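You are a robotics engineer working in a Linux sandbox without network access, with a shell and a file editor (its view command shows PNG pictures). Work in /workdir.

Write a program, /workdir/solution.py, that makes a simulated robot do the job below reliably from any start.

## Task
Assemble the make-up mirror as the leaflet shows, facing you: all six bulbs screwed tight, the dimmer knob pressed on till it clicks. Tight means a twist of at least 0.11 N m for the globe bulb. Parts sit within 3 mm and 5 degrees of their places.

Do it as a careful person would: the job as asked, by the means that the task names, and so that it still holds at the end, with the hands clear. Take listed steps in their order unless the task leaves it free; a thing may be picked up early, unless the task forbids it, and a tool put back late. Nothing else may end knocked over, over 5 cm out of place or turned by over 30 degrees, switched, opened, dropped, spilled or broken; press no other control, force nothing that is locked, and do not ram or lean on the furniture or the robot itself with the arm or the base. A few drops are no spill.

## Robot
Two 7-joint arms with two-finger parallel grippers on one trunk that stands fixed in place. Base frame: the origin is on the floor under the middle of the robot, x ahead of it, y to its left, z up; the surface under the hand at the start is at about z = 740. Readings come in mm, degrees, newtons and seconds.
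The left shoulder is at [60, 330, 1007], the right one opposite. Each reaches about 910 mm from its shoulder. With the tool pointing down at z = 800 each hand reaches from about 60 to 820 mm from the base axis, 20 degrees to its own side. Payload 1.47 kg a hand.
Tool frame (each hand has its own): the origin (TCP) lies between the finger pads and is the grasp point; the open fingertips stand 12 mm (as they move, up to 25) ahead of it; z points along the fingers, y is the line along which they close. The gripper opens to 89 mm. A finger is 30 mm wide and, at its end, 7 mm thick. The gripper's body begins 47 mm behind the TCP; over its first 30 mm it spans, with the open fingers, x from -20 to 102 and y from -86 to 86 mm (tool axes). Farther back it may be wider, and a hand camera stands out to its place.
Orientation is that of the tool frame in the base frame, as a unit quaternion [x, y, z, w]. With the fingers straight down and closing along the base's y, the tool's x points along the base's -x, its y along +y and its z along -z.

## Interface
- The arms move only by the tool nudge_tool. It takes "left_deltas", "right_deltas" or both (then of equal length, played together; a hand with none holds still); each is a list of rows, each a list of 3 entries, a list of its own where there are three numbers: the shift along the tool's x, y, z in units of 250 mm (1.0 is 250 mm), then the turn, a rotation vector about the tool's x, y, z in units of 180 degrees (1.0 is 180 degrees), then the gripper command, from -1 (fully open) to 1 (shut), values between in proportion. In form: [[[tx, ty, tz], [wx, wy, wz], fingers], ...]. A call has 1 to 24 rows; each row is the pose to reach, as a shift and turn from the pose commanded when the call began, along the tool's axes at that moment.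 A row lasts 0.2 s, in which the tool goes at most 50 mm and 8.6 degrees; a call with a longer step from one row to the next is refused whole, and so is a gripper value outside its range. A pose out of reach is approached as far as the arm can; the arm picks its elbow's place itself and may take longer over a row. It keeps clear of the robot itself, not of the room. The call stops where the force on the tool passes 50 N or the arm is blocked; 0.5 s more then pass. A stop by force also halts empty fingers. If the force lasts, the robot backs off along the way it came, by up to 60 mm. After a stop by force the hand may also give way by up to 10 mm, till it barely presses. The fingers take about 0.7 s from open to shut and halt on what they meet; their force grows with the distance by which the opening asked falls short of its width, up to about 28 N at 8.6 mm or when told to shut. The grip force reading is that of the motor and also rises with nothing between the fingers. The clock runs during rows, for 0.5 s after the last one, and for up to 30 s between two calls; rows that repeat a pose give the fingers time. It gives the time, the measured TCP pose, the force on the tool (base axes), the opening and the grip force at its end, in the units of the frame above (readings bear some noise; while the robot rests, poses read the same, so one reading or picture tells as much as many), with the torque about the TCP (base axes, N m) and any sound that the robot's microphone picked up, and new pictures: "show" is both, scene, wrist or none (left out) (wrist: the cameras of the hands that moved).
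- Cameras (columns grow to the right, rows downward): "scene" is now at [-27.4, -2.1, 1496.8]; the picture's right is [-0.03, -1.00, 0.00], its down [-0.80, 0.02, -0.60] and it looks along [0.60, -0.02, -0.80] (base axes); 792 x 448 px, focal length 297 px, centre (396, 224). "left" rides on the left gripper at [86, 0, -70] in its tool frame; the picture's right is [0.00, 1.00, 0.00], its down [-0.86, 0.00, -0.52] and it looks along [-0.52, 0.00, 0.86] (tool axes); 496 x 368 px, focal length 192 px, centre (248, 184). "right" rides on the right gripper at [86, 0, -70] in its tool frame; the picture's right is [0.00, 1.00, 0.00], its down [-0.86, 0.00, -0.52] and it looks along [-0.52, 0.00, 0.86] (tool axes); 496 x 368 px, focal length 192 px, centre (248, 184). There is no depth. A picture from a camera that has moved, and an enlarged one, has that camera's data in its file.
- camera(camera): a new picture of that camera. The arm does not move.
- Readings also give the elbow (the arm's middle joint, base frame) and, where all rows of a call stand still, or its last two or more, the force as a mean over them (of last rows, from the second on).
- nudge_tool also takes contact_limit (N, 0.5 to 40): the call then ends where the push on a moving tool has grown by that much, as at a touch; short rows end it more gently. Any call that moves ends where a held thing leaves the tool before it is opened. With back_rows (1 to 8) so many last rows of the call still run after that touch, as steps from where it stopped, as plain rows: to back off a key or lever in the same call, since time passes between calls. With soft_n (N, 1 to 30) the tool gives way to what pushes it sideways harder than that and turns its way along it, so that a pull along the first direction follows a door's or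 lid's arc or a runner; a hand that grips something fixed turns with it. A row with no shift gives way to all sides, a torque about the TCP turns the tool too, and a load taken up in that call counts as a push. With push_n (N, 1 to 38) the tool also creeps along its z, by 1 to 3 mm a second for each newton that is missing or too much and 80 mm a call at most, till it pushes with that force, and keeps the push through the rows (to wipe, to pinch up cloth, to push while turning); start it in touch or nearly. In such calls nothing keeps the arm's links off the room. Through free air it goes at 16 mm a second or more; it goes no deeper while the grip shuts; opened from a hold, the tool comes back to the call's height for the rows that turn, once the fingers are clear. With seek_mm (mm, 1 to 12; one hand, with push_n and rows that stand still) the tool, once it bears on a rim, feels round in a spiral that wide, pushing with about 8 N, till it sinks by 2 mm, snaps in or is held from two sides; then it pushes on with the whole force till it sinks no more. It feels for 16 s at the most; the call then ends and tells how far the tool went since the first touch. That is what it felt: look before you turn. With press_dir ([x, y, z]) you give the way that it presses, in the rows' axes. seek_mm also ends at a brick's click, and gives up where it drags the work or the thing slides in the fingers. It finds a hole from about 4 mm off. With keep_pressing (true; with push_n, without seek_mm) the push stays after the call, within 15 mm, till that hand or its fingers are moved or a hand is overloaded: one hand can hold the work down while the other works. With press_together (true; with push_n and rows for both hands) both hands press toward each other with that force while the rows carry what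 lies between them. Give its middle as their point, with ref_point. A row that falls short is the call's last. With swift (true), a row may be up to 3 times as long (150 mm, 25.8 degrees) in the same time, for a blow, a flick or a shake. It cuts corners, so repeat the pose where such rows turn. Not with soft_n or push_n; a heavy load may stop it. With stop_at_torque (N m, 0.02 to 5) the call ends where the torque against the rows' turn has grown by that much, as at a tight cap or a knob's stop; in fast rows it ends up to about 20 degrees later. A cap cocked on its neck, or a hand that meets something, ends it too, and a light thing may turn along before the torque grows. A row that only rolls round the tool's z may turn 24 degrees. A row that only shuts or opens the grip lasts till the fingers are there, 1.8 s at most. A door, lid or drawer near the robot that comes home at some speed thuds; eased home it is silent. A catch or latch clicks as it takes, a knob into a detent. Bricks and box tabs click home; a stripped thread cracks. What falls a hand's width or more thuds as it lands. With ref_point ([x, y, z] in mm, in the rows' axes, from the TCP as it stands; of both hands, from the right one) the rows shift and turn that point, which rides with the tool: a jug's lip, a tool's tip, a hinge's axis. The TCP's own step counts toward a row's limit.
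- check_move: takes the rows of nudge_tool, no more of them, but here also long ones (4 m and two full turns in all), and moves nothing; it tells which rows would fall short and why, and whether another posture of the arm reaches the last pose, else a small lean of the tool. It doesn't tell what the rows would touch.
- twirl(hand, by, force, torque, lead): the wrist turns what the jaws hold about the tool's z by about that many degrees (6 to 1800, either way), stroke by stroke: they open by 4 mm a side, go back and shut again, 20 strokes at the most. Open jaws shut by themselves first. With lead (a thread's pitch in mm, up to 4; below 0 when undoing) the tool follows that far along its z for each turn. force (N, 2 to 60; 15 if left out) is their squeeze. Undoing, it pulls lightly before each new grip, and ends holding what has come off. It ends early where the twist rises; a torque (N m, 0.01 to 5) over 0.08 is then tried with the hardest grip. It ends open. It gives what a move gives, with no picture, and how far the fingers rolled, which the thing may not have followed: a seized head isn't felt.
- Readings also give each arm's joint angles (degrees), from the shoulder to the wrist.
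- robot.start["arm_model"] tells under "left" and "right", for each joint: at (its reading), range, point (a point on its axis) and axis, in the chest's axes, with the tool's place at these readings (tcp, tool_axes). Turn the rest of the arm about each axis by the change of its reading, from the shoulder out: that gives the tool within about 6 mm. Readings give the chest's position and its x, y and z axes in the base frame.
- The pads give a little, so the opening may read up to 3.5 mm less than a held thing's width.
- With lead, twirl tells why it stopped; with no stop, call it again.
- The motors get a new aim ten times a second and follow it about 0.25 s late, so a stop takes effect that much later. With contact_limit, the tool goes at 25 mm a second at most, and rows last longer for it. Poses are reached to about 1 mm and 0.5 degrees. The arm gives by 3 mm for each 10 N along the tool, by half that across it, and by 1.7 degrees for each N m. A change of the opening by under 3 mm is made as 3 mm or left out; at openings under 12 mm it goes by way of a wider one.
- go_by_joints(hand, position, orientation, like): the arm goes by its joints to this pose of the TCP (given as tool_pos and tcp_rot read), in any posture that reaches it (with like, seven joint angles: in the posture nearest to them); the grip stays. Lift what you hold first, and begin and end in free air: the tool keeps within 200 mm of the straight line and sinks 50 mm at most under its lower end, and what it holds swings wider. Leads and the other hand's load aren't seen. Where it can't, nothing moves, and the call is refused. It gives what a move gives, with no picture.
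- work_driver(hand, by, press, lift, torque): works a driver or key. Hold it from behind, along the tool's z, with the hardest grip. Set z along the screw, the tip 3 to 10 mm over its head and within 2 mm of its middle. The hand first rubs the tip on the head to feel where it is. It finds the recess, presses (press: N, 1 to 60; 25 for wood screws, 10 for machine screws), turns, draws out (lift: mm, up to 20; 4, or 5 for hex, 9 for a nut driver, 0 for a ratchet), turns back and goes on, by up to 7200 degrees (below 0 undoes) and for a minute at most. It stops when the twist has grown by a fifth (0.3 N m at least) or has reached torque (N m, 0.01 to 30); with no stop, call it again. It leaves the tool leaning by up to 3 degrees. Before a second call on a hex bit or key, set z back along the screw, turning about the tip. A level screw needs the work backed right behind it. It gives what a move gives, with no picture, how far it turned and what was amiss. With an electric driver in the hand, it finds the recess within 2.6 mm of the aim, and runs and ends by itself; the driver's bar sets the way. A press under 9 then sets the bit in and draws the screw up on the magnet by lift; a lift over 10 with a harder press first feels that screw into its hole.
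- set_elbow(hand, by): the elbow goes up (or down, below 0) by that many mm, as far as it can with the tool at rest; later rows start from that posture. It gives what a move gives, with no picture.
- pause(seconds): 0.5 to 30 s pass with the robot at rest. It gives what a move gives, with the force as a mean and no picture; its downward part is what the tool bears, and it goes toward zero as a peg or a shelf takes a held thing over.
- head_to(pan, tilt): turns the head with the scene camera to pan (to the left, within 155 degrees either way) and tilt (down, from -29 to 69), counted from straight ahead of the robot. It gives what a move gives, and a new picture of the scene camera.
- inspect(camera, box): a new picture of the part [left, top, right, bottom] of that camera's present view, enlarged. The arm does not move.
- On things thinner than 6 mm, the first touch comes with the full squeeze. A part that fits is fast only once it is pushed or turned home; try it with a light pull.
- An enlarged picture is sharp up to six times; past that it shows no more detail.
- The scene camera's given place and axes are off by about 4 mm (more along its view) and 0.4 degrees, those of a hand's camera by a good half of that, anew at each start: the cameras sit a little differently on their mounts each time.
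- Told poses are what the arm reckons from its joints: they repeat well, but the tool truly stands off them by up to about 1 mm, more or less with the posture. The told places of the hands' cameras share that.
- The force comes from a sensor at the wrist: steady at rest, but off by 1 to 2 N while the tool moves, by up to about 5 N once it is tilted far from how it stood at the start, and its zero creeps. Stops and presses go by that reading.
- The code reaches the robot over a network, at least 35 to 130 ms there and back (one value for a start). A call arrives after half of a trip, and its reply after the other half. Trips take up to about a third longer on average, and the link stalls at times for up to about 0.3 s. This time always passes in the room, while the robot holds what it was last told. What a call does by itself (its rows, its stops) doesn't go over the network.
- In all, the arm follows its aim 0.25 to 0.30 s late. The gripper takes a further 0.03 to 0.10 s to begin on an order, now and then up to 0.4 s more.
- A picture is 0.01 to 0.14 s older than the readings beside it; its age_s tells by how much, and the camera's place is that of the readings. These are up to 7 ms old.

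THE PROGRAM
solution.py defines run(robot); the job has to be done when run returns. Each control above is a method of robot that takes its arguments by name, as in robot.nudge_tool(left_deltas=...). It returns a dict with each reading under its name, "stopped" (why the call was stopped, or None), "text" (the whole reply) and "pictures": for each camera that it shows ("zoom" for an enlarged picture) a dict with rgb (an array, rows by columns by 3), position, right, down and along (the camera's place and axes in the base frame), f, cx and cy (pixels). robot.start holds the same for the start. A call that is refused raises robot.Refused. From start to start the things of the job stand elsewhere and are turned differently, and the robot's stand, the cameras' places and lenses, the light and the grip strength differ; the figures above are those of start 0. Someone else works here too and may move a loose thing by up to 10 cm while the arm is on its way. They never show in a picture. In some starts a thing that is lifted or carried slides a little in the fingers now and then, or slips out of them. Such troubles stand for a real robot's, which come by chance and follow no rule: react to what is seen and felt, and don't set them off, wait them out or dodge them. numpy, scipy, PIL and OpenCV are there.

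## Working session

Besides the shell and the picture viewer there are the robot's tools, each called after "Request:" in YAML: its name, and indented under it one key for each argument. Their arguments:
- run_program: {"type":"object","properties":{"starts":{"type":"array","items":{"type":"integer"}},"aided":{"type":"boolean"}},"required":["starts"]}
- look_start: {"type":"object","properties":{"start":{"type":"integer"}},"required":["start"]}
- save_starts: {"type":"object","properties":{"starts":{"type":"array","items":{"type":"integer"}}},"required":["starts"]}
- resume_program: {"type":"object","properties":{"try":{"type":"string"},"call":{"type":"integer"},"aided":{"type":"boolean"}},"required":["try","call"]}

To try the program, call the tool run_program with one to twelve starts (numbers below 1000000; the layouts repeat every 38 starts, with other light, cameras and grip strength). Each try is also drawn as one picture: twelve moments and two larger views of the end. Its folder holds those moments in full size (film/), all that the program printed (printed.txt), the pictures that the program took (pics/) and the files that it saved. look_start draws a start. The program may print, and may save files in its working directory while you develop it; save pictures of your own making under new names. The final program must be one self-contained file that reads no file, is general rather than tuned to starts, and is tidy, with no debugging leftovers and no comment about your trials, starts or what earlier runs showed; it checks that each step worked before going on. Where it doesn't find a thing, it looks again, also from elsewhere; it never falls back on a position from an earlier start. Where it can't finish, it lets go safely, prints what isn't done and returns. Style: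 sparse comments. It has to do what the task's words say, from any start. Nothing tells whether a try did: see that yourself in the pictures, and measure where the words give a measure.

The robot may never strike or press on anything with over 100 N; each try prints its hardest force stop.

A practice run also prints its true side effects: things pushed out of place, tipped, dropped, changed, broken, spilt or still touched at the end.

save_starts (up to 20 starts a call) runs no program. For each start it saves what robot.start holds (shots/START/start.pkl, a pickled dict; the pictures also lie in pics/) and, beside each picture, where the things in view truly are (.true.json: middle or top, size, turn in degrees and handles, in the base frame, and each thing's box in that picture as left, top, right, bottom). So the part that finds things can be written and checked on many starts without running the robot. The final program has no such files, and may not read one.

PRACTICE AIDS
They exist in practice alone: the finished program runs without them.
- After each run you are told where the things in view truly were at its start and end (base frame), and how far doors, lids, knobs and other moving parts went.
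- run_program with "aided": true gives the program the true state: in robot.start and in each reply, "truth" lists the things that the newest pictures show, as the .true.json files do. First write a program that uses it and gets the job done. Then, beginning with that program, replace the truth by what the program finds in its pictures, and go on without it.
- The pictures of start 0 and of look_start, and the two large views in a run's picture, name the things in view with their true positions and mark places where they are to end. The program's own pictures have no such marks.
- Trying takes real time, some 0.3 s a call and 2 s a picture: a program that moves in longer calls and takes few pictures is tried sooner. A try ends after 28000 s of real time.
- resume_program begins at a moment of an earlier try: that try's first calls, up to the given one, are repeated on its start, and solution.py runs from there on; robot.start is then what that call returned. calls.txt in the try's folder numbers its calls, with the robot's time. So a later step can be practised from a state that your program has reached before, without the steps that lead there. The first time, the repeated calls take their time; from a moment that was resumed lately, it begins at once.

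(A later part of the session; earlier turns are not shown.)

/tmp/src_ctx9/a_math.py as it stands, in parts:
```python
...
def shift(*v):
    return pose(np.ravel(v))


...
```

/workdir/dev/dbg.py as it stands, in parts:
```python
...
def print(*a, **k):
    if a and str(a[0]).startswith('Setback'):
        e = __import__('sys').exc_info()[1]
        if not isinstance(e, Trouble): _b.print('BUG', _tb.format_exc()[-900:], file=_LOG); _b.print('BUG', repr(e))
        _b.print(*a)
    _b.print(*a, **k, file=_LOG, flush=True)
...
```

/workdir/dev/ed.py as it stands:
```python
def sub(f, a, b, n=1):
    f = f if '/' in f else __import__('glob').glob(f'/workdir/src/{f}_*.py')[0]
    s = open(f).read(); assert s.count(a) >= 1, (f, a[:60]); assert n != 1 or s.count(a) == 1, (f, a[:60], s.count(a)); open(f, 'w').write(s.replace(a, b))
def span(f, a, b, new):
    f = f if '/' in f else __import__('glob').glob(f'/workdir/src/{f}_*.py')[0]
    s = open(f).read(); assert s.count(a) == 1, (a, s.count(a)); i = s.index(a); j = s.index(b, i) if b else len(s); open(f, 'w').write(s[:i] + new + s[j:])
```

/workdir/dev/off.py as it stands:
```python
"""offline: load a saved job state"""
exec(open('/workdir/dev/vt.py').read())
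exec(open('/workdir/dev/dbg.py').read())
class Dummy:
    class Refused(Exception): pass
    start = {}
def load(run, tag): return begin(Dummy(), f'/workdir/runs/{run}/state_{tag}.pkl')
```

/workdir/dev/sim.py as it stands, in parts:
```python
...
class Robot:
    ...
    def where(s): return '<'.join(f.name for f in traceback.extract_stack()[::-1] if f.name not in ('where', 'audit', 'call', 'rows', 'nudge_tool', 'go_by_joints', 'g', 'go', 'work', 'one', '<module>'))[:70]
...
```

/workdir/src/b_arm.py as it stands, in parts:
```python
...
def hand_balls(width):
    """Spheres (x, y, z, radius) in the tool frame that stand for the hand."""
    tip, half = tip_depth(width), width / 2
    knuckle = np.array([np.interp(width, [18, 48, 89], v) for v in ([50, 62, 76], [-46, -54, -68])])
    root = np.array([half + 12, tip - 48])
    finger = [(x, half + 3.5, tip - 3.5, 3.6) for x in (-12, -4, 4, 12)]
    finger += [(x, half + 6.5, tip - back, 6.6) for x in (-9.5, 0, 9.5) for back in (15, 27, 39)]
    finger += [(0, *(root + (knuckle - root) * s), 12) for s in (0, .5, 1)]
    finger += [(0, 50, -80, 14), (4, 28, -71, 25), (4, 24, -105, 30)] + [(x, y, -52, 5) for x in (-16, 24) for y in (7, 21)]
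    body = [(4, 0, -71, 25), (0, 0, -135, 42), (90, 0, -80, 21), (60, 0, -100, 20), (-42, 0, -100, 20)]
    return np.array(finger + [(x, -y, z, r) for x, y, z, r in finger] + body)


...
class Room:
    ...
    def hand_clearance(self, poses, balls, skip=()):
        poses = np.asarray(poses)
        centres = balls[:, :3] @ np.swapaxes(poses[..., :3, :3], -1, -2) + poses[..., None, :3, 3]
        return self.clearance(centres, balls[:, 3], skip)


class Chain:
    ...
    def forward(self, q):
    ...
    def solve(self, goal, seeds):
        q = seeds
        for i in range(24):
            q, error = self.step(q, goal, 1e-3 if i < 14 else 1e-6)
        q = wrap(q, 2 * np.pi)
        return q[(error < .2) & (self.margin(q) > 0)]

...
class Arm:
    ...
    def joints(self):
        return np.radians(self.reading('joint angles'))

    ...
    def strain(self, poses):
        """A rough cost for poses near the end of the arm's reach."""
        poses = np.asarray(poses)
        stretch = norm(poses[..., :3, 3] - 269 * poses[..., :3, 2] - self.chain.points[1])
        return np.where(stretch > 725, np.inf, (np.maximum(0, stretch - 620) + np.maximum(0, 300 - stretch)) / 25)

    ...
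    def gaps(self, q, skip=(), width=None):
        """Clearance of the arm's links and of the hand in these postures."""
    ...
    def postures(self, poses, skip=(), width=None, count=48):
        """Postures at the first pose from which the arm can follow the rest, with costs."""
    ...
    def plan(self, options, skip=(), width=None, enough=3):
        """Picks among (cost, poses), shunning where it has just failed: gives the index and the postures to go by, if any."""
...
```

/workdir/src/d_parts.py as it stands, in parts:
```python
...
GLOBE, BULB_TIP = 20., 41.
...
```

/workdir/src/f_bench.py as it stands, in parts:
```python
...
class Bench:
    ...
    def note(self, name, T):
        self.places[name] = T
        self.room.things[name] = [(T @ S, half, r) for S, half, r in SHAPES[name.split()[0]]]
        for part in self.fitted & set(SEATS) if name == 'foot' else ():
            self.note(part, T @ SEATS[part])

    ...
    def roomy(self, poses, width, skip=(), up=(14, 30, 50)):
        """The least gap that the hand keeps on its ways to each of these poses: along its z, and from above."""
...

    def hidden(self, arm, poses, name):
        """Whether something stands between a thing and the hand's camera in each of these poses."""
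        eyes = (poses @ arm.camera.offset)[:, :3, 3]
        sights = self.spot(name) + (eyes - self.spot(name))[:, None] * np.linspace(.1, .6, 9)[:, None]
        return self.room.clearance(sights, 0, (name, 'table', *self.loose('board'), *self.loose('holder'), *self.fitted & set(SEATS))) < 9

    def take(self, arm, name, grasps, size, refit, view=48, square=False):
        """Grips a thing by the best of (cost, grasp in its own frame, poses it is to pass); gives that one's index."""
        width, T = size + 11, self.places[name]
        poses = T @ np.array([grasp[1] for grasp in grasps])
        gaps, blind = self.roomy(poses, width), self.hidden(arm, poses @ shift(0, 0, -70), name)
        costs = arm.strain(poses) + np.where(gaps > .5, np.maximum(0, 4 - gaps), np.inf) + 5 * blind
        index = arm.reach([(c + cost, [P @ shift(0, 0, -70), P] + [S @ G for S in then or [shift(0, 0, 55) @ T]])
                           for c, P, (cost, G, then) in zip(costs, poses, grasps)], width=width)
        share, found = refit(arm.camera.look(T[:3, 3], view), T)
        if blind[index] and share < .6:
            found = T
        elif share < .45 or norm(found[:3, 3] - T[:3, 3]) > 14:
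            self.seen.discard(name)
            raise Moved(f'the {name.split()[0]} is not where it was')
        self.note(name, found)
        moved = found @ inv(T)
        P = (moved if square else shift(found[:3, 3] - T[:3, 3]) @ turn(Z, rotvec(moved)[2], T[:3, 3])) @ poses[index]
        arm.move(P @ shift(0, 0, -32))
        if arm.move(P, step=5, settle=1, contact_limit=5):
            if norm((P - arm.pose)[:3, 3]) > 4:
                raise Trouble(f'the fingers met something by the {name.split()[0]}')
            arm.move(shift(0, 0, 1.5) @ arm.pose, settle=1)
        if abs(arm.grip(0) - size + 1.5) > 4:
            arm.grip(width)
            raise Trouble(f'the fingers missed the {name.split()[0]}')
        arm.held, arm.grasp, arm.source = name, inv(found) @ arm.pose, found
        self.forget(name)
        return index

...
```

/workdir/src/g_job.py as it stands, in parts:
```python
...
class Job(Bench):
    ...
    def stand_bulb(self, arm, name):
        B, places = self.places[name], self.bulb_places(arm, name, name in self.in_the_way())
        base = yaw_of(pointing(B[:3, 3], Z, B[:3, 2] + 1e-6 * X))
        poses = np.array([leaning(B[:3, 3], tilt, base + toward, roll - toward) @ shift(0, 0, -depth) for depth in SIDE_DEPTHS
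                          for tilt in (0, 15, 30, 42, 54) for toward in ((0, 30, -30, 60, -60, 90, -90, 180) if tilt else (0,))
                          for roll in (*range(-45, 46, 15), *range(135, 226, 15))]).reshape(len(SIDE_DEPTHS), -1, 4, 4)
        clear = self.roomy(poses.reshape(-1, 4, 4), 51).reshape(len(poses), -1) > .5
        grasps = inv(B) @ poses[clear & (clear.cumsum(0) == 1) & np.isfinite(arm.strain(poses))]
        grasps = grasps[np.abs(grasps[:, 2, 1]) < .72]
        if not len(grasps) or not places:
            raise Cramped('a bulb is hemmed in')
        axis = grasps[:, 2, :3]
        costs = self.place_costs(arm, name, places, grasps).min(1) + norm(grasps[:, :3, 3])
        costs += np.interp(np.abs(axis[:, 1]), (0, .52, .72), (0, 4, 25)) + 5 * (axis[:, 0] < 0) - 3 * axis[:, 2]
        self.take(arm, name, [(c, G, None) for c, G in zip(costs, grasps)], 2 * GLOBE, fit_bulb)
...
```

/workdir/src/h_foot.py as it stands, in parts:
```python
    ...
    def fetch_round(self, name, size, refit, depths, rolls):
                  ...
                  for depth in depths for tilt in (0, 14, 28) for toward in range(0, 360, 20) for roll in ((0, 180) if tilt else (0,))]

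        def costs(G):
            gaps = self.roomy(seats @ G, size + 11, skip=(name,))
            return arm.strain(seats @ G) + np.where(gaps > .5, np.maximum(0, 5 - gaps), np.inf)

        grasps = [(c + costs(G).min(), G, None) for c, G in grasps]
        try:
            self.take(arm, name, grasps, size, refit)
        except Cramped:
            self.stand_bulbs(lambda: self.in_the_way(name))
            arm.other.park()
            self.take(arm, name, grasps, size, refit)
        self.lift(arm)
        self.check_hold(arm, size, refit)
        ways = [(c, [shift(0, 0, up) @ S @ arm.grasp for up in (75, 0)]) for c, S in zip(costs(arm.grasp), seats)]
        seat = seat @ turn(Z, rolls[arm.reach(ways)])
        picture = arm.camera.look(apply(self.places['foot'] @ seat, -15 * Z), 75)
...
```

View /workdir/v/a.png

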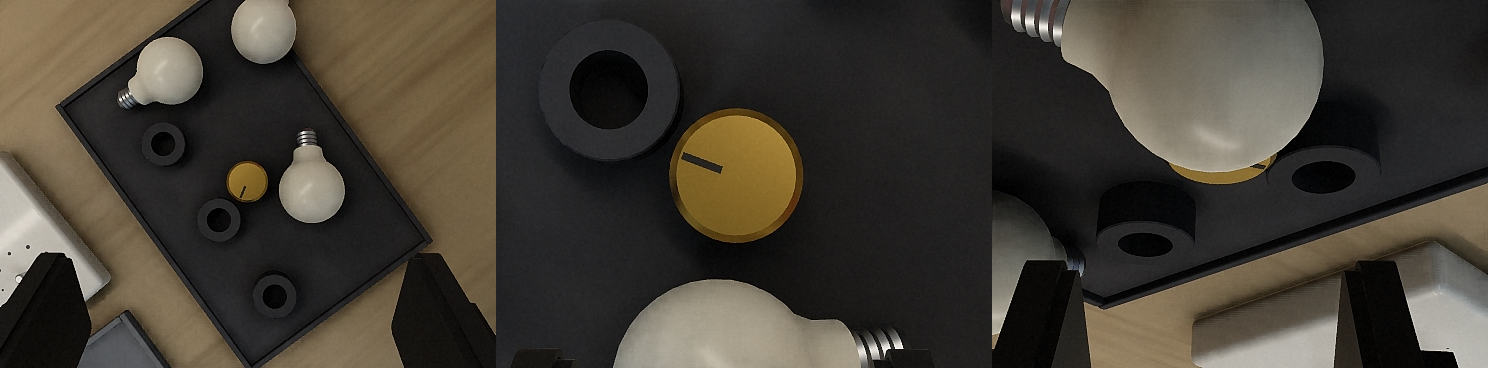

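```bash
cd /workdir; grep -h "^Setback" runs/03[04-8]_*/log.txt | sort | uniq -c | sort -rn; grep -c ">> stand_bulb " runs/03[04-8]_*/log.txt | tr '\n' ' '; echo; grep -h -A3 ">> take .* bulb" runs/03[6-9]_*/log.txt | grep -c grasp; cat dev/ax.py; python3 dev/ax.py 2>&1 | tail -30
```

```text
      5 Setback: the arm took another posture.
      5 Setback: a bulb does not go into its holder.
      3 Setback: the fingers met something by the bulb.
      2 Setback: the bulb is not where it was.
      1 Setback: the foot is not where it was.
      1 Setback: the fingers missed the knob.
      1 Setback: the fingers missed the dish.
      1 Setback: the fingers missed the bulb.
      1 Setback: the fingers met something by the foot.
      1 Setback: the bulb sits askew in the fingers.
runs/030_start1/log.txt:8 runs/030_start11/log.txt:10 runs/030_start3/log.txt:12 runs/030_start6/log.txt:10 runs/034_start4/log.txt:9 runs/034_start7/log.txt:8 runs/034_start8/log.txt:6 runs/034_start9/log.txt:7 runs/035_start7/log.txt:0 runs/036_start48/log.txt:8 runs/036_start50/log.txt:12 runs/036_start51/log.txt:10 runs/036_start52/log.txt:13 runs/037_start91/log.txt:8 runs/037_start92/log.txt:10 runs/037_start93/log.txt:7 runs/037_start94/log.txt:7 runs/038_start117/log.txt:12 runs/038_start121/log.txt:8 runs/038_start130/log.txt:8 runs/038_start19/log.txt:6 
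0
import glob,re,sys
for d in sorted(glob.glob('runs/0[3-9]*')):
    try: L=open(d+'/log.txt').read().split('\n')
    except: continue
    ctx='';n=0;bad=[]
    for l in L:
        if l.startswith('>>'): ctx=l.split()[1]
        m=re.search(r'(bulb \d+) at .* err \[(.*)\] yaw .* tilt ([\d.]+)/(\d+) \(#(\d+)\)',l)
        if m and ctx in('look_round','check_hold'):
            a,b=float(m[3]),float(m[4])
            if a==0 and ctx=='look_round': continue
            n+=1
            if abs(a-b)>7: bad.append(f'{ctx[:4]}#{m[5]} {m[1][5:]} {a:.0f}/{b:.0f}')
    print(d[5:],n,bad)
030_start3 21 []
030_start6 23 []
031_start0 26 []
031_start2 16 []
031_start4 21 []
031_start5 18 ['look#111 17 59/70']
032_start0 0 []
032_start5 0 []
033_start0 0 []
034_start4 22 []
034_start7 22 ['look#62 17 62/93', 'chec#118 17 57/93', 'chec#120 17 2/38']
034_start8 18 []
034_start9 20 []
035_start7 0 []
036_start48 22 []
036_start50 36 []
036_start51 23 []
036_start52 43 ['look#390 33 21/0', 'look#395 33 32/0', 'look#400 33 36/0', 'look#405 33 145/0', 'chec#412 33 141/0']
037_start91 21 []
037_start92 32 ['look#131 23 107/88', 'look#131 26 77/123', 'chec#160 23 105/88', 'chec#162 23 0/17', 'look#276 21 65/92', 'chec#300 21 65/91', 'chec#307 21 2/27', 'look#635 28 32/180', 'look#639 28 57/180', 'look#643 28 51/180', 'chec#653 28 48/179', 'chec#655 28 3/132']
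037_start93 16 []
037_start94 21 ['chec#272 17 1/9']
038_start117 22 ['look#63 20 11/69']
038_start121 24 []
038_start130 24 []
038_start19 18 ['chec#227 18 88/76', 'chec#237 18 0/13', 'chec#261 19 95/88']
039_start152 30 ['look#1825 222 67/10', 'look#2108 259 64/10']
039_start153 26 []
039_start158 18 []
039_start163 24 ['chec#159 17 2/11']
```

```bash
cd /workdir; cat > /tmp/ed1.py <<'EOF'
exec(open('dev/ed.py').read())
sub('b', """    finger += [(0, *(root""", """    finger += [(x, half + 2, tip - back, 2) for x in (-14, 14) for back in (10, 20, 30, 40)]
    finger += [(0, *(root""")
sub('f', "def take(self, arm, name, grasps, size, refit, view=48, square=False):", "def take(self, arm, name, grasps, size, refit, view=48, square=False, spare=.5):")
sub('f', """        gaps, blind = self.roomy(poses, width), self.hidden(arm, poses @ shift(0, 0, -70), name)
        costs = arm.strain(poses) + np.where(gaps > .5, np.maximum(0, 4 - gaps), np.inf) + 5 * blind
""", """        gaps, blind = self.grip_room(poses, size, name), self.hidden(arm, poses @ shift(0, 0, -70), name)
        costs = arm.strain(poses) + np.where(gaps > spare, np.maximum(0, 4 - gaps), np.inf) + 5 * blind
""")
sub('f', """    def hidden(self, arm, poses, name):""", """    def grip_room(self, poses, size, name):
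        \"\"\"The least gap that the hand keeps as it comes to a thing and shuts on it.\"\"\"
        return np.minimum(self.roomy(poses, size + 11), self.room.hand_clearance(poses, hand_balls(size), (name,)))

    def hidden(self, arm, poses, name):""")
sub('g', "clear = self.roomy(poses.reshape(-1, 4, 4), 51).reshape(len(poses), -1) > .5", "clear = self.grip_room(poses.reshape(-1, 4, 4), 2 * GLOBE, name).reshape(len(poses), -1) > .5")
sub('h', """            self.take(arm, name, grasps, size, refit)
        except Cramped:""", """            self.take(arm, name, grasps, size, refit, spare=2 + 2 * self.in_a_row)
        except Cramped:""")
EOF
python3 /tmp/ed1.py; cat dev/sims.sh; sh dev/sims.sh 6 106 11 111 2>&1 | cut -c1-400
```

```text
# usage: sims.sh seeds...  (two at a time)
cd /workdir; echo "$@" | tr ' ' '\n' | xargs -P 2 -n 1 python3 dev/sim.py 2>&1 | cut -c1-330 | grep -v '^ *$' | awk '{k=$0; sub(/\([0-9]+ /,"(",k)} k!=p && k!=pp {print} {pp=p; p=k}'
106 [272.  86.] foot [601.  66.] t=1019 cpu=50 lF34 {opts=0 ik=0 follow=0 margin=0 pace=0 arm=0 hand=0} rB| rK lD lB| rB| rB| lB| lB lay lB| lB k4:135 lB k2:300 lB k0:300 rB k5:135 rB k3:300 rB k1:300 lean lean OK
6 [182.  86.] foot [511.  66.] t=1060 cpu=52 lF34 {opts=0 ik=0 follow=0 margin=0 pace=0 arm=0 hand=0} rB| rK lD lB| rB| rB| lB| lB lay lB| lB k4:105 lB k2:300 lB k0:300 rB k5:135 rB k3:300 rB k1:300 lean lean OK
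11 [ 368. -115.] foot [722. -95.] t=1045 cpu=51 rB| rF34 rF66 rK lD lB| lB| rB| rB lay rB| lB| lB k4:135 lB k2:300 lB k0:300 rB k5:135 rB k3:300 rB k1:300 lean lean OK
111 [ 272. -115.] foot [626. -95.] t=1005 cpu=51 rB| rF34 rK lD lB| lB| rB| rB| lB| lB k4:135 lB k2:300 lB k0:300 rB k5:135 rB k3:300 rB k1:300 lean lean OK 
     [l arm -70 hand -86 park<survey<prepare] [l arm 18 hand -9 park<survey<prepare]
```

```bash
cd /workdir; cat > dev/y2.py <<'EOF'
exec(open('/workdir/dev/off.py').read())
job = load('039_start163', 'c358')
job.state['right_joint angles'] = [-4, -3, 2, 137, 89, 92, 46]
R, L = job.right, job.left
T = R.chain.forward(R.joints[None])[0][0]
job.state['right_tool_pos'] = T[:3, 3] - R.bias; job.state['right_tcp_rot'] = Rotation.from_matrix(T[:3, :3]).as_quat()
U = R.load; print(U); job.note('frame', U); G = U @ job.raised[1]
for sb in range(6):
    job.setbacks = sb
    q, c = L.postures([G @ shift(0, 0, -100), G], (), 45)
    print(sb, len(q), np.degrees(q[:3]), c[:3])
    try: print(L.plan([(0, [G @ shift(0, 0, -100), G])], (), 45))
    except Cramped as e: print(e)
q = L.chain.solve(G @ shift(0, 0, -100), np.radians([[42, 24, 1, 44, -1, 112, -46]])); print(np.degrees(q), L.gaps(q, (), 45), L.gaps(q))
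print(L.width, L.opening)
EOF
FAKE=1 python3 dev/y2.py
```

```text
[[   0.      0.     -1.    450.97]
 [  -1.     -0.01   -0.    -31.57]
 [  -0.01    1.      0.   1025.54]
 [   0.      0.      0.      1.  ]]
0 0 [] []
the left arm finds no way there
1 0 [] []
the left arm finds no way there
2 0 [] []
the left arm finds no way there
3 0 [] []
the left arm finds no way there
4 0 [] []
the left arm finds no way there
5 0 [] []
the left arm finds no way there
[[ 42.65  31.01   1.27  30.45  -1.2  118.95 -46.71]] (array([129.25]), array([49.5])) (array([129.25]), array([50.92]))
50 49.5
```

```bash
cd /workdir; awk '/FAULT lay/{f=1} f' runs/039_start152/log.txt | grep -v "bulb [0-9]* at" | grep -v "go_b" | cut -c1-215 | sed -n 1,100p
```

```text
@@ FAULT lay
#338 t=435.4 nudg1 R  p=[448.3 -30.0 1062.4] F=[-2.6 1.1 -1.1] T=[-0.13 -0.01 -0.39] op=20.1 q=[2 -3 8 137 96 83 45] 
!! fit_frame: injected: the foot is not where it was
Setback: injected: the foot is not where it was.
>> clear_hand left
>> clear_hand right
#339 t=436.2 nudg1 R  p=[448.3 -30.0 1062.2] F=[-2.6 1.1 -1.0] T=[-0.13 -0.01 -0.39] op=20.1 q=[2 -3 8 137 96 83 45] 
#340 t=438.3 nudg4 R contact_limit=15 p=[447.7 -30.2 1103.8] F=[-2.5 1.1 -6.0] T=[-0.12 -0.01 -0.37] op=20.1 q=[2 -7 7 136 96 84 50] 
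>> survey
    foot at [606.5 6.4 767.0] err [0.5 -0.6 -0.0] yaw -90.0/-90.0 tilt 0.0/0 (#353)
== saved c353 at call 353
    knob at [584.6 -59.6 770.0] err [0.6 -0.6 -0.0] yaw -90.0/-91.0 tilt 0.0/0 (#353)
>> lay_frame
>> hand_over right
#354 t=455.5 nudg16 R  p=[449.2 -28.9 1061.6] F=[-2.4 1.1 -6.1] T=[-0.11 -0.02 -0.36] op=20.1 q=[1 -2 8 137 96 83 45] 
#355 t=456.5 nudg2 R  p=[449.0 -28.8 1064.0] F=[-2.6 1.2 -6.2] T=[-0.10 -0.02 -0.38] op=20.1 q=[1 -2 8 137 97 84 45] 
    frame at [442.5 33.2 988.1] err [0.5 -0.8 0.1] yaw -90.5/-91.0 tilt 89.7/90 (#356)
   check_frame: grasp [62.7 45.4 0.2] [68.9 -69.6 -69.8]
#360 t=463.1 nudg2 L  p=[449.8 33.0 1207.2] F=[0.6 -0.4 -0.3] T=[0.07 0.08 -0.01] op=45.0 q=[31 10 7 64 -1 106 -52] 
#361 t=467.9 nudg18 L contact_limit=6 p=[449.6 34.6 1108.2] F=[0.6 -0.2 -0.3] T=[0.03 0.08 -0.01] op=45.0 q=[30 3 7 91 0 86 -54] 
#362 t=469.0 nudg1 L  p=[450.0 34.5 1107.5] F=[1.3 0.1 -0.4] T=[0.17 0.13 0.06] op=20.1 q=[30 3 7 90 -0 87 -53] 
#363 t=470.0 nudg1 R  p=[449.1 -28.6 1064.7] F=[-2.6 1.2 -1.2] T=[0.19 -0.01 -0.40] op=49.6 q=[1 -2 8 137 97 84 45] 
#364 t=471.4 nudg4 R  p=[447.9 -113.8 1063.2] F=[-2.6 1.3 -1.5] T=[0.24 -0.01 -0.39] op=49.6 q=[-6 -3 1 138 87 94 45] 
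#368 t=478.0 nudg5 L  p=[438.0 103.7 920.3] F=[1.0 -0.8 -0.5] T=[0.40 0.04 -0.13] op=20.1 q=[60 -4 -50 140 67 58 -39] 
#369 t=479.6 nudg5 L contact_limit=3 p=[438.7 105.5 910.8] F=[0.8 -1.2 -0.6] T=[0.29 0.08 -0.16] op=20.1 q=[59 -1 -50 140 69 60 -41] 
#370 t=480.6 nudg1 L  p=[439.0 105.8 911.2] F=[1.2 -0.3 -3.4] T=[0.06 0.06 -0.11] op=26.0 q=[59 -1 -51 140 69 60 -42] 
#371 t=482.1 nudg5 L  p=[440.0 135.7 932.0] F=[1.0 -0.2 -3.2] T=[0.03 0.06 -0.09] op=26.0 q=[56 -7 -52 140 61 61 -37] 
#372 t=483.1 nudg1 L  p=[439.1 134.9 931.2] F=[1.0 -0.4 -0.5] T=[0.19 0.04 -0.08] op=20.1 q=[56 -7 -52 140 61 61 -37] 
#373 t=486.7 nudg15 L  p=[441.5 182.7 793.5] F=[1.6 2.1 0.8] T=[-0.69 0.07 -0.12] op=30.4 q=[44 28 -50 137 82 80 -67] 
#374 t=487.7 nudg1 L  p=[441.2 180.6 793.0] F=[1.1 -0.9 -0.7] T=[-0.02 0.06 -0.13] op=47.7 q=[45 27 -50 137 81 78 -66] 
#375 t=489.6 nudg3 L  p=[443.9 233.6 829.4] F=[0.9 -1.1 -0.5] T=[0.03 0.04 -0.12] op=47.7 q=[43 23 -57 135 71 82 -64] 
== saved c375 at call 375
    knob at [584.6 -59.6 770.0] err [0.6 -0.6 -0.0] yaw -90.0/-91.0 tilt 0.0/0 (#356)
>> turn_foot
>> take right foot
#379 t=496.6 nudg10 R  p=[633.8 -26.0 856.1] F=[-0.8 0.5 -0.4] T=[-0.05 -0.11 -0.06] op=45.0 q=[22 35 0 90 30 49 93] 
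#381 t=497.6 nudg1 R  p=[634.9 -10.8 819.0] F=[-0.5 0.3 -0.8] T=[-0.01 -0.07 -0.02] op=45.0 q=[23 40 1 88 30 46 93] 
#382 t=499.8 nudg8 R contact_limit=5 p=[634.8 2.6 792.3] F=[-0.7 0.4 -0.2] T=[-0.05 -0.10 -0.04] op=45.0 q=[23 44 2 88 31 43 92] 
#383 t=500.9 nudg1 R  p=[635.2 2.4 792.4] F=[-0.8 0.6 0.3] T=[-0.42 0.09 -0.24] op=34.1 q=[24 44 2 88 31 43 92] 
   grasp [17.5 29.2 51.0] axis [-0.41 -0.00 -0.91] tool [-0.00 0.41 -0.91]
#384 t=502.1 nudg3 R  p=[634.6 2.9 797.1] F=[-0.6 0.5 -11.8] T=[-0.10 -0.37 -0.04] op=34.1 q=[24 43 2 88 31 43 93] 
#385 t=503.2 nudg3 R  p=[635.1 -19.0 805.7] F=[-0.6 0.6 -11.4] T=[-0.14 -0.40 -0.04] op=34.1 q=[22 41 2 90 32 44 90] 
#386 t=504.2 nudg1 R  p=[634.0 -17.6 801.1] F=[-0.6 0.6 -11.7] T=[-0.10 -0.39 -0.04] op=34.1 q=[22 41 2 90 32 44 90] 
#387 t=505.9 nudg6 R  p=[635.2 -19.3 793.1] F=[-0.9 0.3 -11.5] T=[-0.11 -0.40 -0.04] op=34.1 q=[22 42 2 90 32 43 90] 
#388 t=506.9 nudg1 R  p=[634.5 -19.0 793.8] F=[-0.6 0.4 -0.3] T=[-0.03 -0.09 -0.04] op=47.7 q=[22 42 2 90 32 43 90] 
#389 t=508.1 nudg3 R  p=[634.3 -45.8 852.1] F=[-0.3 0.7 -0.5] T=[-0.07 -0.06 -0.02] op=47.7 q=[20 35 0 92 30 49 91] 
>> look_at_foot right
#390 t=511.1 nudg11 R  p=[572.6 5.7 885.2] F=[0.5 0.3 -0.6] T=[-0.08 0.03 -0.04] op=88.7 q=[54 27 -15 102 -33 46 93] 
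    foot at [607.1 -15.8 766.9] err [1.1 -0.8 -0.1] yaw -90.0/-90.0 tilt 0.0/0 (#391)
== saved c391 at call 391
    knob at [585.1 -81.8 769.9] err [1.1 -0.8 -0.1] yaw -90.0/-91.0 tilt 0.0/0 (#391)
>> fit_frame
>> look_round left
#398 t=521.0 nudg2 L  p=[355.3 365.5 904.9] F=[0.6 -1.1 -0.4] T=[0.10 0.05 -0.06] op=88.7 q=[57 -81 -73 147 -43 79 -67] 
>> stand_bulb left bulb 32
>> take left bulb 32
#401 t=525.1 nudg5 L  p=[346.2 395.5 808.8] F=[0.8 -1.1 -0.2] T=[0.06 0.02 -0.07] op=50.8 q=[45 -94 -101 144 -48 73 -81] 
#403 t=526.0 nudg1 L  p=[351.0 365.5 787.9] F=[0.6 -1.2 -0.5] T=[0.04 0.00 -0.05] op=50.8 q=[47 -94 -106 147 -52 67 -80] 
#404 t=528.1 nudg8 L contact_limit=5 p=[356.1 339.0 767.6] F=[0.9 -1.2 -0.3] T=[0.05 0.02 -0.08] op=50.8 q=[50 -94 -111 149 -57 62 -78] 
#405 t=529.1 nudg1 L  p=[355.9 339.0 767.5] F=[0.9 -1.0 -0.4] T=[0.04 0.02 -0.08] op=39.7 q=[50 -94 -111 149 -57 62 -78] 
   grasp [0.4 0.5 13.1] axis [0.20 -0.47 0.86] tool [0.13 -0.80 -0.59]
#406 t=530.7 nudg5 L  p=[355.8 339.2 822.6] F=[0.6 -1.1 -0.9] T=[-0.01 0.00 -0.04] op=39.7 q=[48 -94 -101 151 -50 66 -74] 
>> check_hold left
   grasp [0.1 0.0 13.7] axis [0.21 -0.49 0.85]
#408 t=534.4 nudg12 L  p=[485.8 269.0 860.6] F=[0.8 -1.0 -1.0] T=[0.09 0.14 -0.12] op=39.7 q=[112 -58 -99 112 -30 79 6] 
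>> check_hold left
   grasp [-0.4 -0.0 13.5] axis [0.22 -0.48 0.85]
#410 t=536.0 nudg4 L  p=[485.9 270.2 815.5] F=[0.9 -0.9 -0.8] T=[0.10 0.13 -0.11] op=39.7 q=[114 -60 -104 113 -33 75 6] 
#411 t=538.6 nudg10 L contact_limit=2.5 p=[486.5 269.3 800.3] F=[1.2 -1.5 -0.2] T=[0.13 0.10 -0.12] op=39.7 q=[115 -62 -106 113 -34 74 6] 
#412 t=539.6 nudg1 L  p=[486.5 269.3 799.3] F=[0.8 -1.1 -0.5] T=[0.12 0.12 -0.12] op=50.8 q=[116 -62 -106 112 -34 74 6] 
#413 t=540.7 nudg3 L  p=[511.6 293.1 854.8] F=[0.7 -1.2 -0.8] T=[0.11 0.12 -0.12] op=50.8 q=[116 -59 -102 104 -30 82 3] 
#415 t=542.7 nudg5 L  p=[442.6 215.4 934.0] F=[0.7 -1.3 -0.5] T=[0.17 0.07 -0.05] op=47.7 q=[86 -47 -72 138 -28 57 32] 
!! fit_frame: the frame is not where it was
Setback: the frame is not where it was.
>> clear_hand left
>> clear_hand right
>> survey
    frame at [435.7 28.1 789.0] err [0.7 -0.9 0.0] yaw -2.1/-2.0 tilt 0.0/0 (#425)
== saved c425 at call 425
    knob at [585.1 -81.8 769.9] err [1.1 -0.8 -0.1] yaw -90.0/-91.0 tilt 0.0/0 (#425)
>> fit_frame
>> look_round left
#429 t=555.3 nudg2 L  p=[466.6 300.8 933.9] F=[0.2 -0.7 0.0] T=[0.07 -0.01 0.00] op=88.7 q=[62 -37 -67 144 -6 42 -69] 
#437 t=561.5 nudg2 L  p=[441.1 215.3 890.5] F=[0.8 -1.6 -0.4] T=[0.09 0.02 -0.10] op=47.7 q=[84 -94 -90 140 -48 58 -150] 
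#439 t=562.8 nudg3 L  p=[441.1 198.0 809.8] F=[0.7 -1.3 -0.5] T=[0.05 0.02 -0.09] op=47.7 q=[87 -95 -103 139 -56 51 -154] 
#440 t=564.7 nudg7 L contact_limit=6 p=[441.8 174.9 793.7] F=[0.2 2.3 1.6] T=[0.21 0.08 -0.17] op=48.0 q=[91 -95 -106 139 -60 46 -151] 
#442 t=565.8 nudg1 L  p=[441.9 174.9 793.3] F=[1.4 2.8 -0.5] T=[-0.27 0.00 -0.23] op=31.9 q=[91 -96 -106 139 -60 46 -152] 
#443 t=569.4 nudg15 L  p=[438.9 124.3 931.5] F=[0.7 -1.0 -3.3] T=[-0.05 0.06 -0.07] op=20.5 q=[98 -90 -86 141 -51 49 -136] 
#444 t=570.4 nudg1 L  p=[438.9 124.2 931.1] F=[0.9 -0.6 -3.1] T=[0.02 0.04 -0.11] op=26.4 q=[98 -90 -86 141 -51 49 -136] 
#445 t=571.9 nudg5 L  p=[437.9 94.9 911.1] F=[0.6 -1.0 -0.5] T=[0.02 0.02 -0.07] op=26.0 q=[103 -89 -90 141 -55 43 -133] 
#446 t=572.9 nudg1 L  p=[437.9 95.0 911.1] F=[0.7 -1.0 -0.5] T=[0.03 0.02 -0.08] op=0.0 q=[103 -89 -90 141 -55 43 -133] 
!! fit_frame: the frame left the fingers
Setback: the frame left the fingers.
>> clear_hand left
>> clear_hand right
>> survey
== saved c462 at call 462
    knob at [585.1 -81.8 769.9] err [1.1 -0.8 -0.1] yaw -90.0/-91.0 tilt 0.0/0 (#462)
>> search frame
>> survey
```

```bash
cd /workdir; cat runs/036_start50/printed.txt | head; ls runs/036_start50; grep -B2 -A0 "^Setback" runs/03[04-8]_*/log.txt | grep -E "!! (take|look|fit_knob|fit_dish|turn_foot|stand_bulb|insert|check)" | cut -c1-120
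```

```text
Setback: the fingers met something by the foot.
Setback: a bulb does not go into its holder.
Setback: a bulb does not go into its holder.
Setback: a bulb does not go into its holder.
Setback: a bulb does not go into its holder.
setbacks 5 fitted 10 tight 6 cpu 241
calls.txt
film
film.png
log.txt
pics
printed.txt
solution.py
state_c101.pkl
state_c117.pkl
state_c143.pkl
state_c170.pkl
state_c330.pkl
state_c377.pkl
state_c447.pkl
state_c494.pkl
state_c57.pkl
state_c573.pkl
state_c645.pkl
state_c699.pkl
state_c758.pkl
state_c833.pkl
state_c890.pkl
state_c949.pkl
runs/030_start1/log.txt-!! stand_bulb: the fingers met something by the bulb
runs/030_start6/log.txt-!! stand_bulb: a bulb does not go into its holder
runs/034_start4/log.txt-!! take: the foot is not where it was
runs/034_start4/log.txt-!! turn_foot: the foot is not where it was
runs/034_start7/log.txt-!! stand_bulb: the fingers met something by the bulb
runs/034_start9/log.txt-!! stand_bulb: the fingers met something by the bulb
runs/036_start48/log.txt-!! stand_bulb: the fingers missed the bulb
runs/036_start50/log.txt-!! take: the fingers met something by the foot
runs/036_start50/log.txt-!! turn_foot: the fingers met something by the foot
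runs/036_start50/log.txt-!! stand_bulb: a bulb does not go into its holder
runs/036_start50/log.txt-!! stand_bulb: a bulb does not go into its holder
runs/036_start50/log.txt-!! stand_bulb: a bulb does not go into its holder
runs/036_start50/log.txt-!! stand_bulb: a bulb does not go into its holder
runs/036_start52/log.txt-!! take: the fingers missed the knob
runs/036_start52/log.txt-!! fit_knob: the fingers missed the knob
runs/036_start52/log.txt-!! take: the bulb is not where it was
runs/037_start92/log.txt-!! take: the fingers missed the dish
runs/037_start92/log.txt-!! fit_dish: the fingers missed the dish
runs/037_start92/log.txt-!! take: the bulb is not where it was
runs/038_start130/log.txt-!! take: the arm took another posture
```

```bash
cd /workdir; sed -n 1,276p src/c_picture.py
```

```text
# ---------------------------------------------------------------- pictures

# Weights on a picture's layers (light, red over blue, magenta over green) that tell a thing from its ground.
ANY, GOLD, PINK, WOOD = (0, 0, 0), (0, .6, -.5), (0, 0, 1), (0, 1, 0)
PALE, DARK, SHADE = (1, -.5, 0), (-.5, -1, 0), (-1, 0, 0)
LAYERS = np.float32([[1 / 3, 1, 1], [1 / 3, 0, -2], [1 / 3, -1, 1]])


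def camera_pose(shot):
    return pose(shot['position'], np.array([shot['right'], shot['down'], shot['along']]).T)


class Picture:
    def __init__(self, shot, camera):
        self.camera, self.told = camera, camera_pose(shot)
        self.f, self.middle = shot['f'], np.array([shot['cx'], shot['cy']]) - .5
        self.colours = cv2.GaussianBlur(shot['rgb'].astype('f4'), (0, 0), .8) + 12
        self.layers = np.log(self.colours) @ LAYERS

    @property
    def pose(self):
        return self.told @ twist(self.camera.mount)

    def project(self, points, view=None):
        v = apply(inv(self.pose) if view is None else view, points)
        return self.middle + self.f * v[..., :2] / np.maximum(v[..., 2:], 1)

    def shows(self, pixels, border=3):
        return ((pixels > border) & (pixels < np.array(self.layers.shape[1::-1]) - 1 - border)).all(-1)

    def at(self, pixels, plain=False):
        grid = np.ascontiguousarray(pixels, 'f4').reshape(len(pixels), -1, 2)
        values = cv2.remap(self.colours if plain else self.layers, grid, None, cv2.INTER_LINEAR, borderMode=cv2.BORDER_REPLICATE)
        return values.reshape(*pixels.shape[:-1], 3)

    def edges_near(self, pixels, normals, kinds, window):
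        """How far along each normal the best edge of its kind lies, and its strength."""
        s = np.arange(-window - 1.5, window + 1.6, .5)
        strips = sum(self.at(pixels[:, None] + normals[:, None] * s[:, None] + d * normals[:, None, ::-1] * [1, -1], True)
                     for d in (-1.5, 0, 1.5))
        strips = strips / strips.mean(1, keepdims=True) @ LAYERS
        strength, s = contrast(strips[:, :-4] - strips[:, 4:], kinds), s[2:-2]
        i = (np.tanh(strength / .6) * np.exp(-.5 * (s / window) ** 2))[:, 1:-1].argmax(1) + 1
        n = np.arange(len(i))
        for _ in range(2):
            i = np.clip(i + np.sign(strength[n, i + 1] - strength[n, i - 1]).astype(int) *
                        (strength[n, i] < np.maximum(strength[n, i - 1], strength[n, i + 1])), 1, len(s) - 2)
        a, b, c = strength[n, i - 1], strength[n, i], strength[n, i + 1]
        return s[i] + .25 * np.clip((a - c) / np.minimum(a - 2 * b + c, -1e-6), -2, 2), b

    def scale(self, point):
        """Pixels to the mm at this point."""
        return self.f / max(apply(inv(self.pose), point)[2], 20)

    def on_plane(self, pixel, point, normal=Z):
        T = self.pose
        ray = T[:3, :3] @ np.r_[(pixel - self.middle) / self.f, 1]
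        return T[:3, 3] + ray * ((point - T[:3, 3]) @ normal) / (ray @ normal)

    def from_above(self, centre, reach, cell):
        """The points of a level grid, what the picture shows there, and which of them it shows."""
        s = np.arange(-reach, reach + 1, cell)
        points = np.asarray(centre) + np.dstack([*np.meshgrid(s, s, indexing='ij'), np.zeros((len(s), len(s)))])
        pixels = self.project(points)
        return points, self.at(pixels), self.shows(pixels)

    def trace(self, edges, T):
        """Where a thing's edges fall: those in view, their pixels and their outward normals."""
        view = inv(self.pose) @ T
        u, along, out = (self.project(edges[:, :3] + .1 * d, view) for d in (0, edges[:, 3:6], edges[:, 6:9]))
        normals = unit((along - u)[:, ::-1] * [1, -1])
        normals *= np.sign(((out - u) * normals).sum(1))[:, None]
        ok = self.shows(u)
        return edges[ok], u[ok], normals[ok]

    def eye(self, T):
        return apply(inv(T), self.pose[:3, 3])


class Camera:
    """A camera, with the correction found for how it sits on its mount."""

    def __init__(self, job, name, carrier):
        self.job, self.name, self.carrier = job, name, carrier
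        self.lens = job.state['pictures'][name]
        self.size = np.array(self.lens['rgb'].shape[1::-1])
        self.offset = inv(carrier()) @ camera_pose(self.lens)
        self.mount = np.zeros(6)

    def pixels(self, points):
        v = apply(inv(self.carrier() @ self.offset), points)
        return [self.lens['cx'], self.lens['cy']] + self.lens['f'] * v[..., :2] / np.maximum(v[..., 2:], 20)

    def zoom(self, middle, half):
        middle = np.clip(middle, half, self.size - half)
        box = [int(round(b)) for b in np.r_[middle - half, middle + half]]
        return self.job.call('inspect', camera=self.name, box=box)['pictures']['zoom']

    def look(self, points, margin):
        """A picture enlarged to show these points and so many mm round them."""
        u = self.pixels(np.reshape(points, (-1, 1, 3)) + margin * np.vstack([np.eye(3), -np.eye(3)])).reshape(-1, 2)
        u = np.clip(u, 0, self.size)
        part = np.clip((np.ptp(u, axis=0) / self.size).max(), 1 / 6, 1)
        return Picture(self.zoom((u.min(0) + u.max(0)) / 2, self.size * part / 2), self)

    def overview(self, points):
        """One sharp picture of these points, put together from four enlarged ones."""
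        u = np.clip(self.pixels(points), 0, self.size)
        low, span = u.min(0), np.ptp(u, axis=0)
        half = self.size * min((span / self.size).max() / 4 + .005, .5)
        shots = [self.zoom(low + span * corner, half) for corner in ([.25, .25], [.75, .25], [.25, .75], [.75, .75])]
        f = shots[0]['f']
        k = f / self.lens['f']
        middle = ([self.lens['cx'], self.lens['cy']] - low) * k
        canvas = np.zeros((*(span[::-1] * k).astype(int), 3), np.uint8)
        for shot in shots:
            s = f / shot['f']
            place = np.c_[s * np.eye(2), middle - .5 - s * (np.array([shot['cx'], shot['cy']]) - .5)]
            cv2.warpAffine(np.ascontiguousarray(shot['rgb'], np.uint8), place, canvas.shape[1::-1], canvas,
                           borderMode=cv2.BORDER_TRANSPARENT)
        return Picture({**shots[0], 'rgb': canvas, 'cx': middle[0], 'cy': middle[1]}, self)


# Edges are rows of: point, direction along the edge, direction out of the thing, layer weights.

def edge_rows(points, along, out, kind):
    points = np.asarray(points, float)
    return np.hstack([points, *(np.broadcast_to(v, points.shape) for v in (along, out, kind))])


def spokes(n):
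    a = np.arange(n) * 2 * np.pi / n
    return np.c_[np.cos(a), np.sin(a), np.zeros(n)]


def line(a, b, out, kind, n=6):
    a, b = np.array(a, float), np.array(b, float)
    return edge_rows(a + (b - a) * np.linspace(.1, .9, n)[:, None], unit(b - a), out, kind)


def ring(centre, radius, kind, n=24, sense=1):
    out = spokes(n)
    return edge_rows(centre + radius * out, np.cross(Z, out), sense * out, kind)


def oblong(centre, half, kind, n=6, sense=1):
    return np.vstack([line(centre + (out + side) * (*half, 0), centre + (out - side) * (*half, 0), sense * out, kind, n)
                      for out, side in ((X, Y), (-X, Y), (Y, X), (-Y, X))])


def drum(eye, centre, radius, height, kind, n=24):
    """The outline of an upright cylinder whose top has this centre."""
    top, foot = ring(centre, radius, kind, n), ring(centre - height * Z, radius, kind, n)
    facing = ((eye - top[:, :3]) * top[:, 6:9]).sum(1) > 0
    rows = [top[~facing], foot[facing]]
    off = (eye - centre) * [1, 1, 0]
    if norm(off) > 3 * radius and norm(off) * height > .3 * radius * abs(eye[2] - centre[2]):
        cos = radius / norm(off)
        for s in (1, -1):
            out = unit(off) * cos + s * np.cross(Z, unit(off)) * np.sqrt(1 - cos ** 2)
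            rows.append(line(centre + radius * out, centre + radius * out - height * Z, out, kind, 3))
    return np.vstack(rows)


def block(eye, centre, half, kind, n=6, rounding=0):
    """The outline of a box."""
    centre, half, rows = np.array(centre, float), np.array(half, float), []
    for a, b, c in ((X, Y, Z), (Y, Z, X), (Z, X, Y)):
        for u, v in ((a, b), (a, -b), (-a, b), (-a, -b)):
            middle = centre + (u + v) * (half - rounding)
            if ((eye - middle) @ u > 0) != ((eye - middle) @ v > 0):
                out = unit(np.cross(c, eye - middle))
                out *= np.sign(out @ (u + v))
                middle += rounding * out
                rows.append(line(middle - c * half, middle + c * half, out, kind, max(2, int(n * (c @ half) / half.max()))))
    return np.vstack(rows)


def hoop(eye, centre, radius, thickness, kind, n=24):
    """Both outlines of a ring of round section."""
    rows = []
    for sense in (1, -1):
        e = ring(centre, radius, kind, n)
        out = unit(np.cross(e[:, 3:6], eye - e[:, :3]))
        out *= sense * np.sign((out * e[:, 6:9]).sum(1))[:, None]
        rows.append(edge_rows(e[:, :3] + thickness * out, e[:, 3:6], out, kind))
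    return np.vstack(rows)


def ball(eye, radius, kind, n=32):
    view = pointing((0, 0, 0), eye, np.cross(eye, (.3, .5, .1)))
    sink = radius ** 2 / norm(eye)
    out = apply(view, spokes(n))
    return edge_rows(sink * unit(eye) + np.sqrt(radius ** 2 - sink ** 2) * out, np.cross(unit(eye), out), out, kind)


def contrast(difference, kinds):
    """How much a step in the layers, from outside to inside, looks like each edge."""
    kinds = kinds.reshape(len(kinds), *[1] * (difference.ndim - 2), 3).astype('f4')
    return np.where(kinds.any(-1), (difference * kinds).sum(-1), norm(difference * np.float32([1, .7, .5])))


def match(picture, outline, poses, reach, cell=2):
    """The best of these poses, each tried shifted in its own plane: (score from 0 to 1, pose)."""
    best = (-1, poses[0])
    k = picture.scale(poses[0][:3, 3])
    s = np.arange(-(reach // cell), reach // cell + 1) * cell * k
    shifts = np.dstack(np.meshgrid(s, s)).reshape(-1, 2).astype('f4')
    for T in poses:
        every = outline(picture.eye(T))
        edges, u, normals = picture.trace(every, T)
        if len(edges) < max(6, .4 * len(every)):
            continue
        inner, outer = (picture.at((u + d * normals).astype('f4')[:, None] + shifts) for d in np.array([-1, 1]) * max(1.5, .8 * cell * k))
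        scores = np.tanh(contrast(inner - outer, edges[:, 9:]) / .3).sum(0) / max(len(edges), .75 * len(every))
        if scores.max() > best[0]:
            best = (scores.max(), T, shifts[scores.argmax()])
    if len(best) == 2:
        return best
    score, T, moved = best
    return score, pose(picture.on_plane(picture.project(T[:3, 3]) + moved, T[:3, 3], T[:3, 2]), T[:3, :3])


def evidence(picture, outline, T, blur=1):
    """How much more the picture speaks for a thing's edges than against them."""
    edges, u, normals = picture.trace(outline(picture.eye(T)), T)
    if not len(edges):
        return 0
    step = normals * max(1.5, blur * picture.scale(T[:3, 3]))
    return (np.tanh(contrast(picture.at(u - step) - picture.at(u + step), edges[:, 9:]) / .25) - .4).sum()


def fit(pictures, outline, T, spread, slack=3., mount=None):
    """Refines a pose till the outline lies on the pictures' edges: (share of it that does, pose).

    spread holds the pose's doubt along and about its own axes; mount, if given, that of the camera's mount."""
    camera, share = pictures[0].camera, 0
    doubt = np.r_[spread, np.zeros(6) if mount is None else mount]
    free, values, first = np.flatnonzero(doubt), np.zeros(12), camera.mount
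    for narrowing in (1, .8, .6, .4, .25, .15, 0, 0):
        now, rows, hits = T @ twist(values[:6]), [np.c_[np.diag(1 / doubt[free]), -values[free] / doubt[free]]], []
        for picture in pictures:
            edges, u, normals = picture.trace(outline(picture.eye(now)), now)
            if len(edges) < 6:
                continue
            k = picture.scale(now[:3, 3])
            close = max(1.2, .35 * k)
            window = max(2 * close, slack * narrowing * k)
            miss, strength = picture.edges_near(u, normals, edges[:, 9:], window)
            weight = np.clip(strength / .15 - .3, 0, 1) / (1 + (2.5 * miss / window) ** 2) / close
            hits.append((np.abs(miss) < close) & (strength > .06))
            slopes = []
            for step in np.eye(12)[free] * .05:
                lens = picture.told @ twist(picture.camera.mount + step[6:] * (picture.camera is camera))
                view = inv(lens) @ T @ twist(values[:6] + step[:6])
                slopes.append(((picture.project(edges[:, :3], view) - u) * normals).sum(1) / .05)
            rows.append(np.column_stack(slopes + [miss]) * weight[:, None])
        if not hits:
            break
        rows = np.vstack(rows)
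        values[free] += np.linalg.lstsq(rows[:, :-1], rows[:, -1], rcond=None)[0]
        camera.mount, share = first + values[6:], np.concatenate(hits).mean()
    return share, T @ twist(values[:6])


def blobs(picture, kind, radius, centre, reach, count):
    """Places on a level plane where the picture stands out from its surroundings."""
    cell = max(2, radius / 10)
    points, layers, seen = picture.from_above(centre, reach + 2 * radius, cell)
    value = layers @ np.float32(kind)
    value = cv2.GaussianBlur(value, (0, 0), .55 * radius / cell) - cv2.GaussianBlur(value, (0, 0), 1.3 * radius / cell)
    size = int(radius / cell) | 1
    peaks = (value >= cv2.dilate(value, np.ones((size, size)))) & seen & (norm(points - centre) < reach) & (value > .02)
    return points[peaks][np.argsort(-value[peaks])][:count]
```

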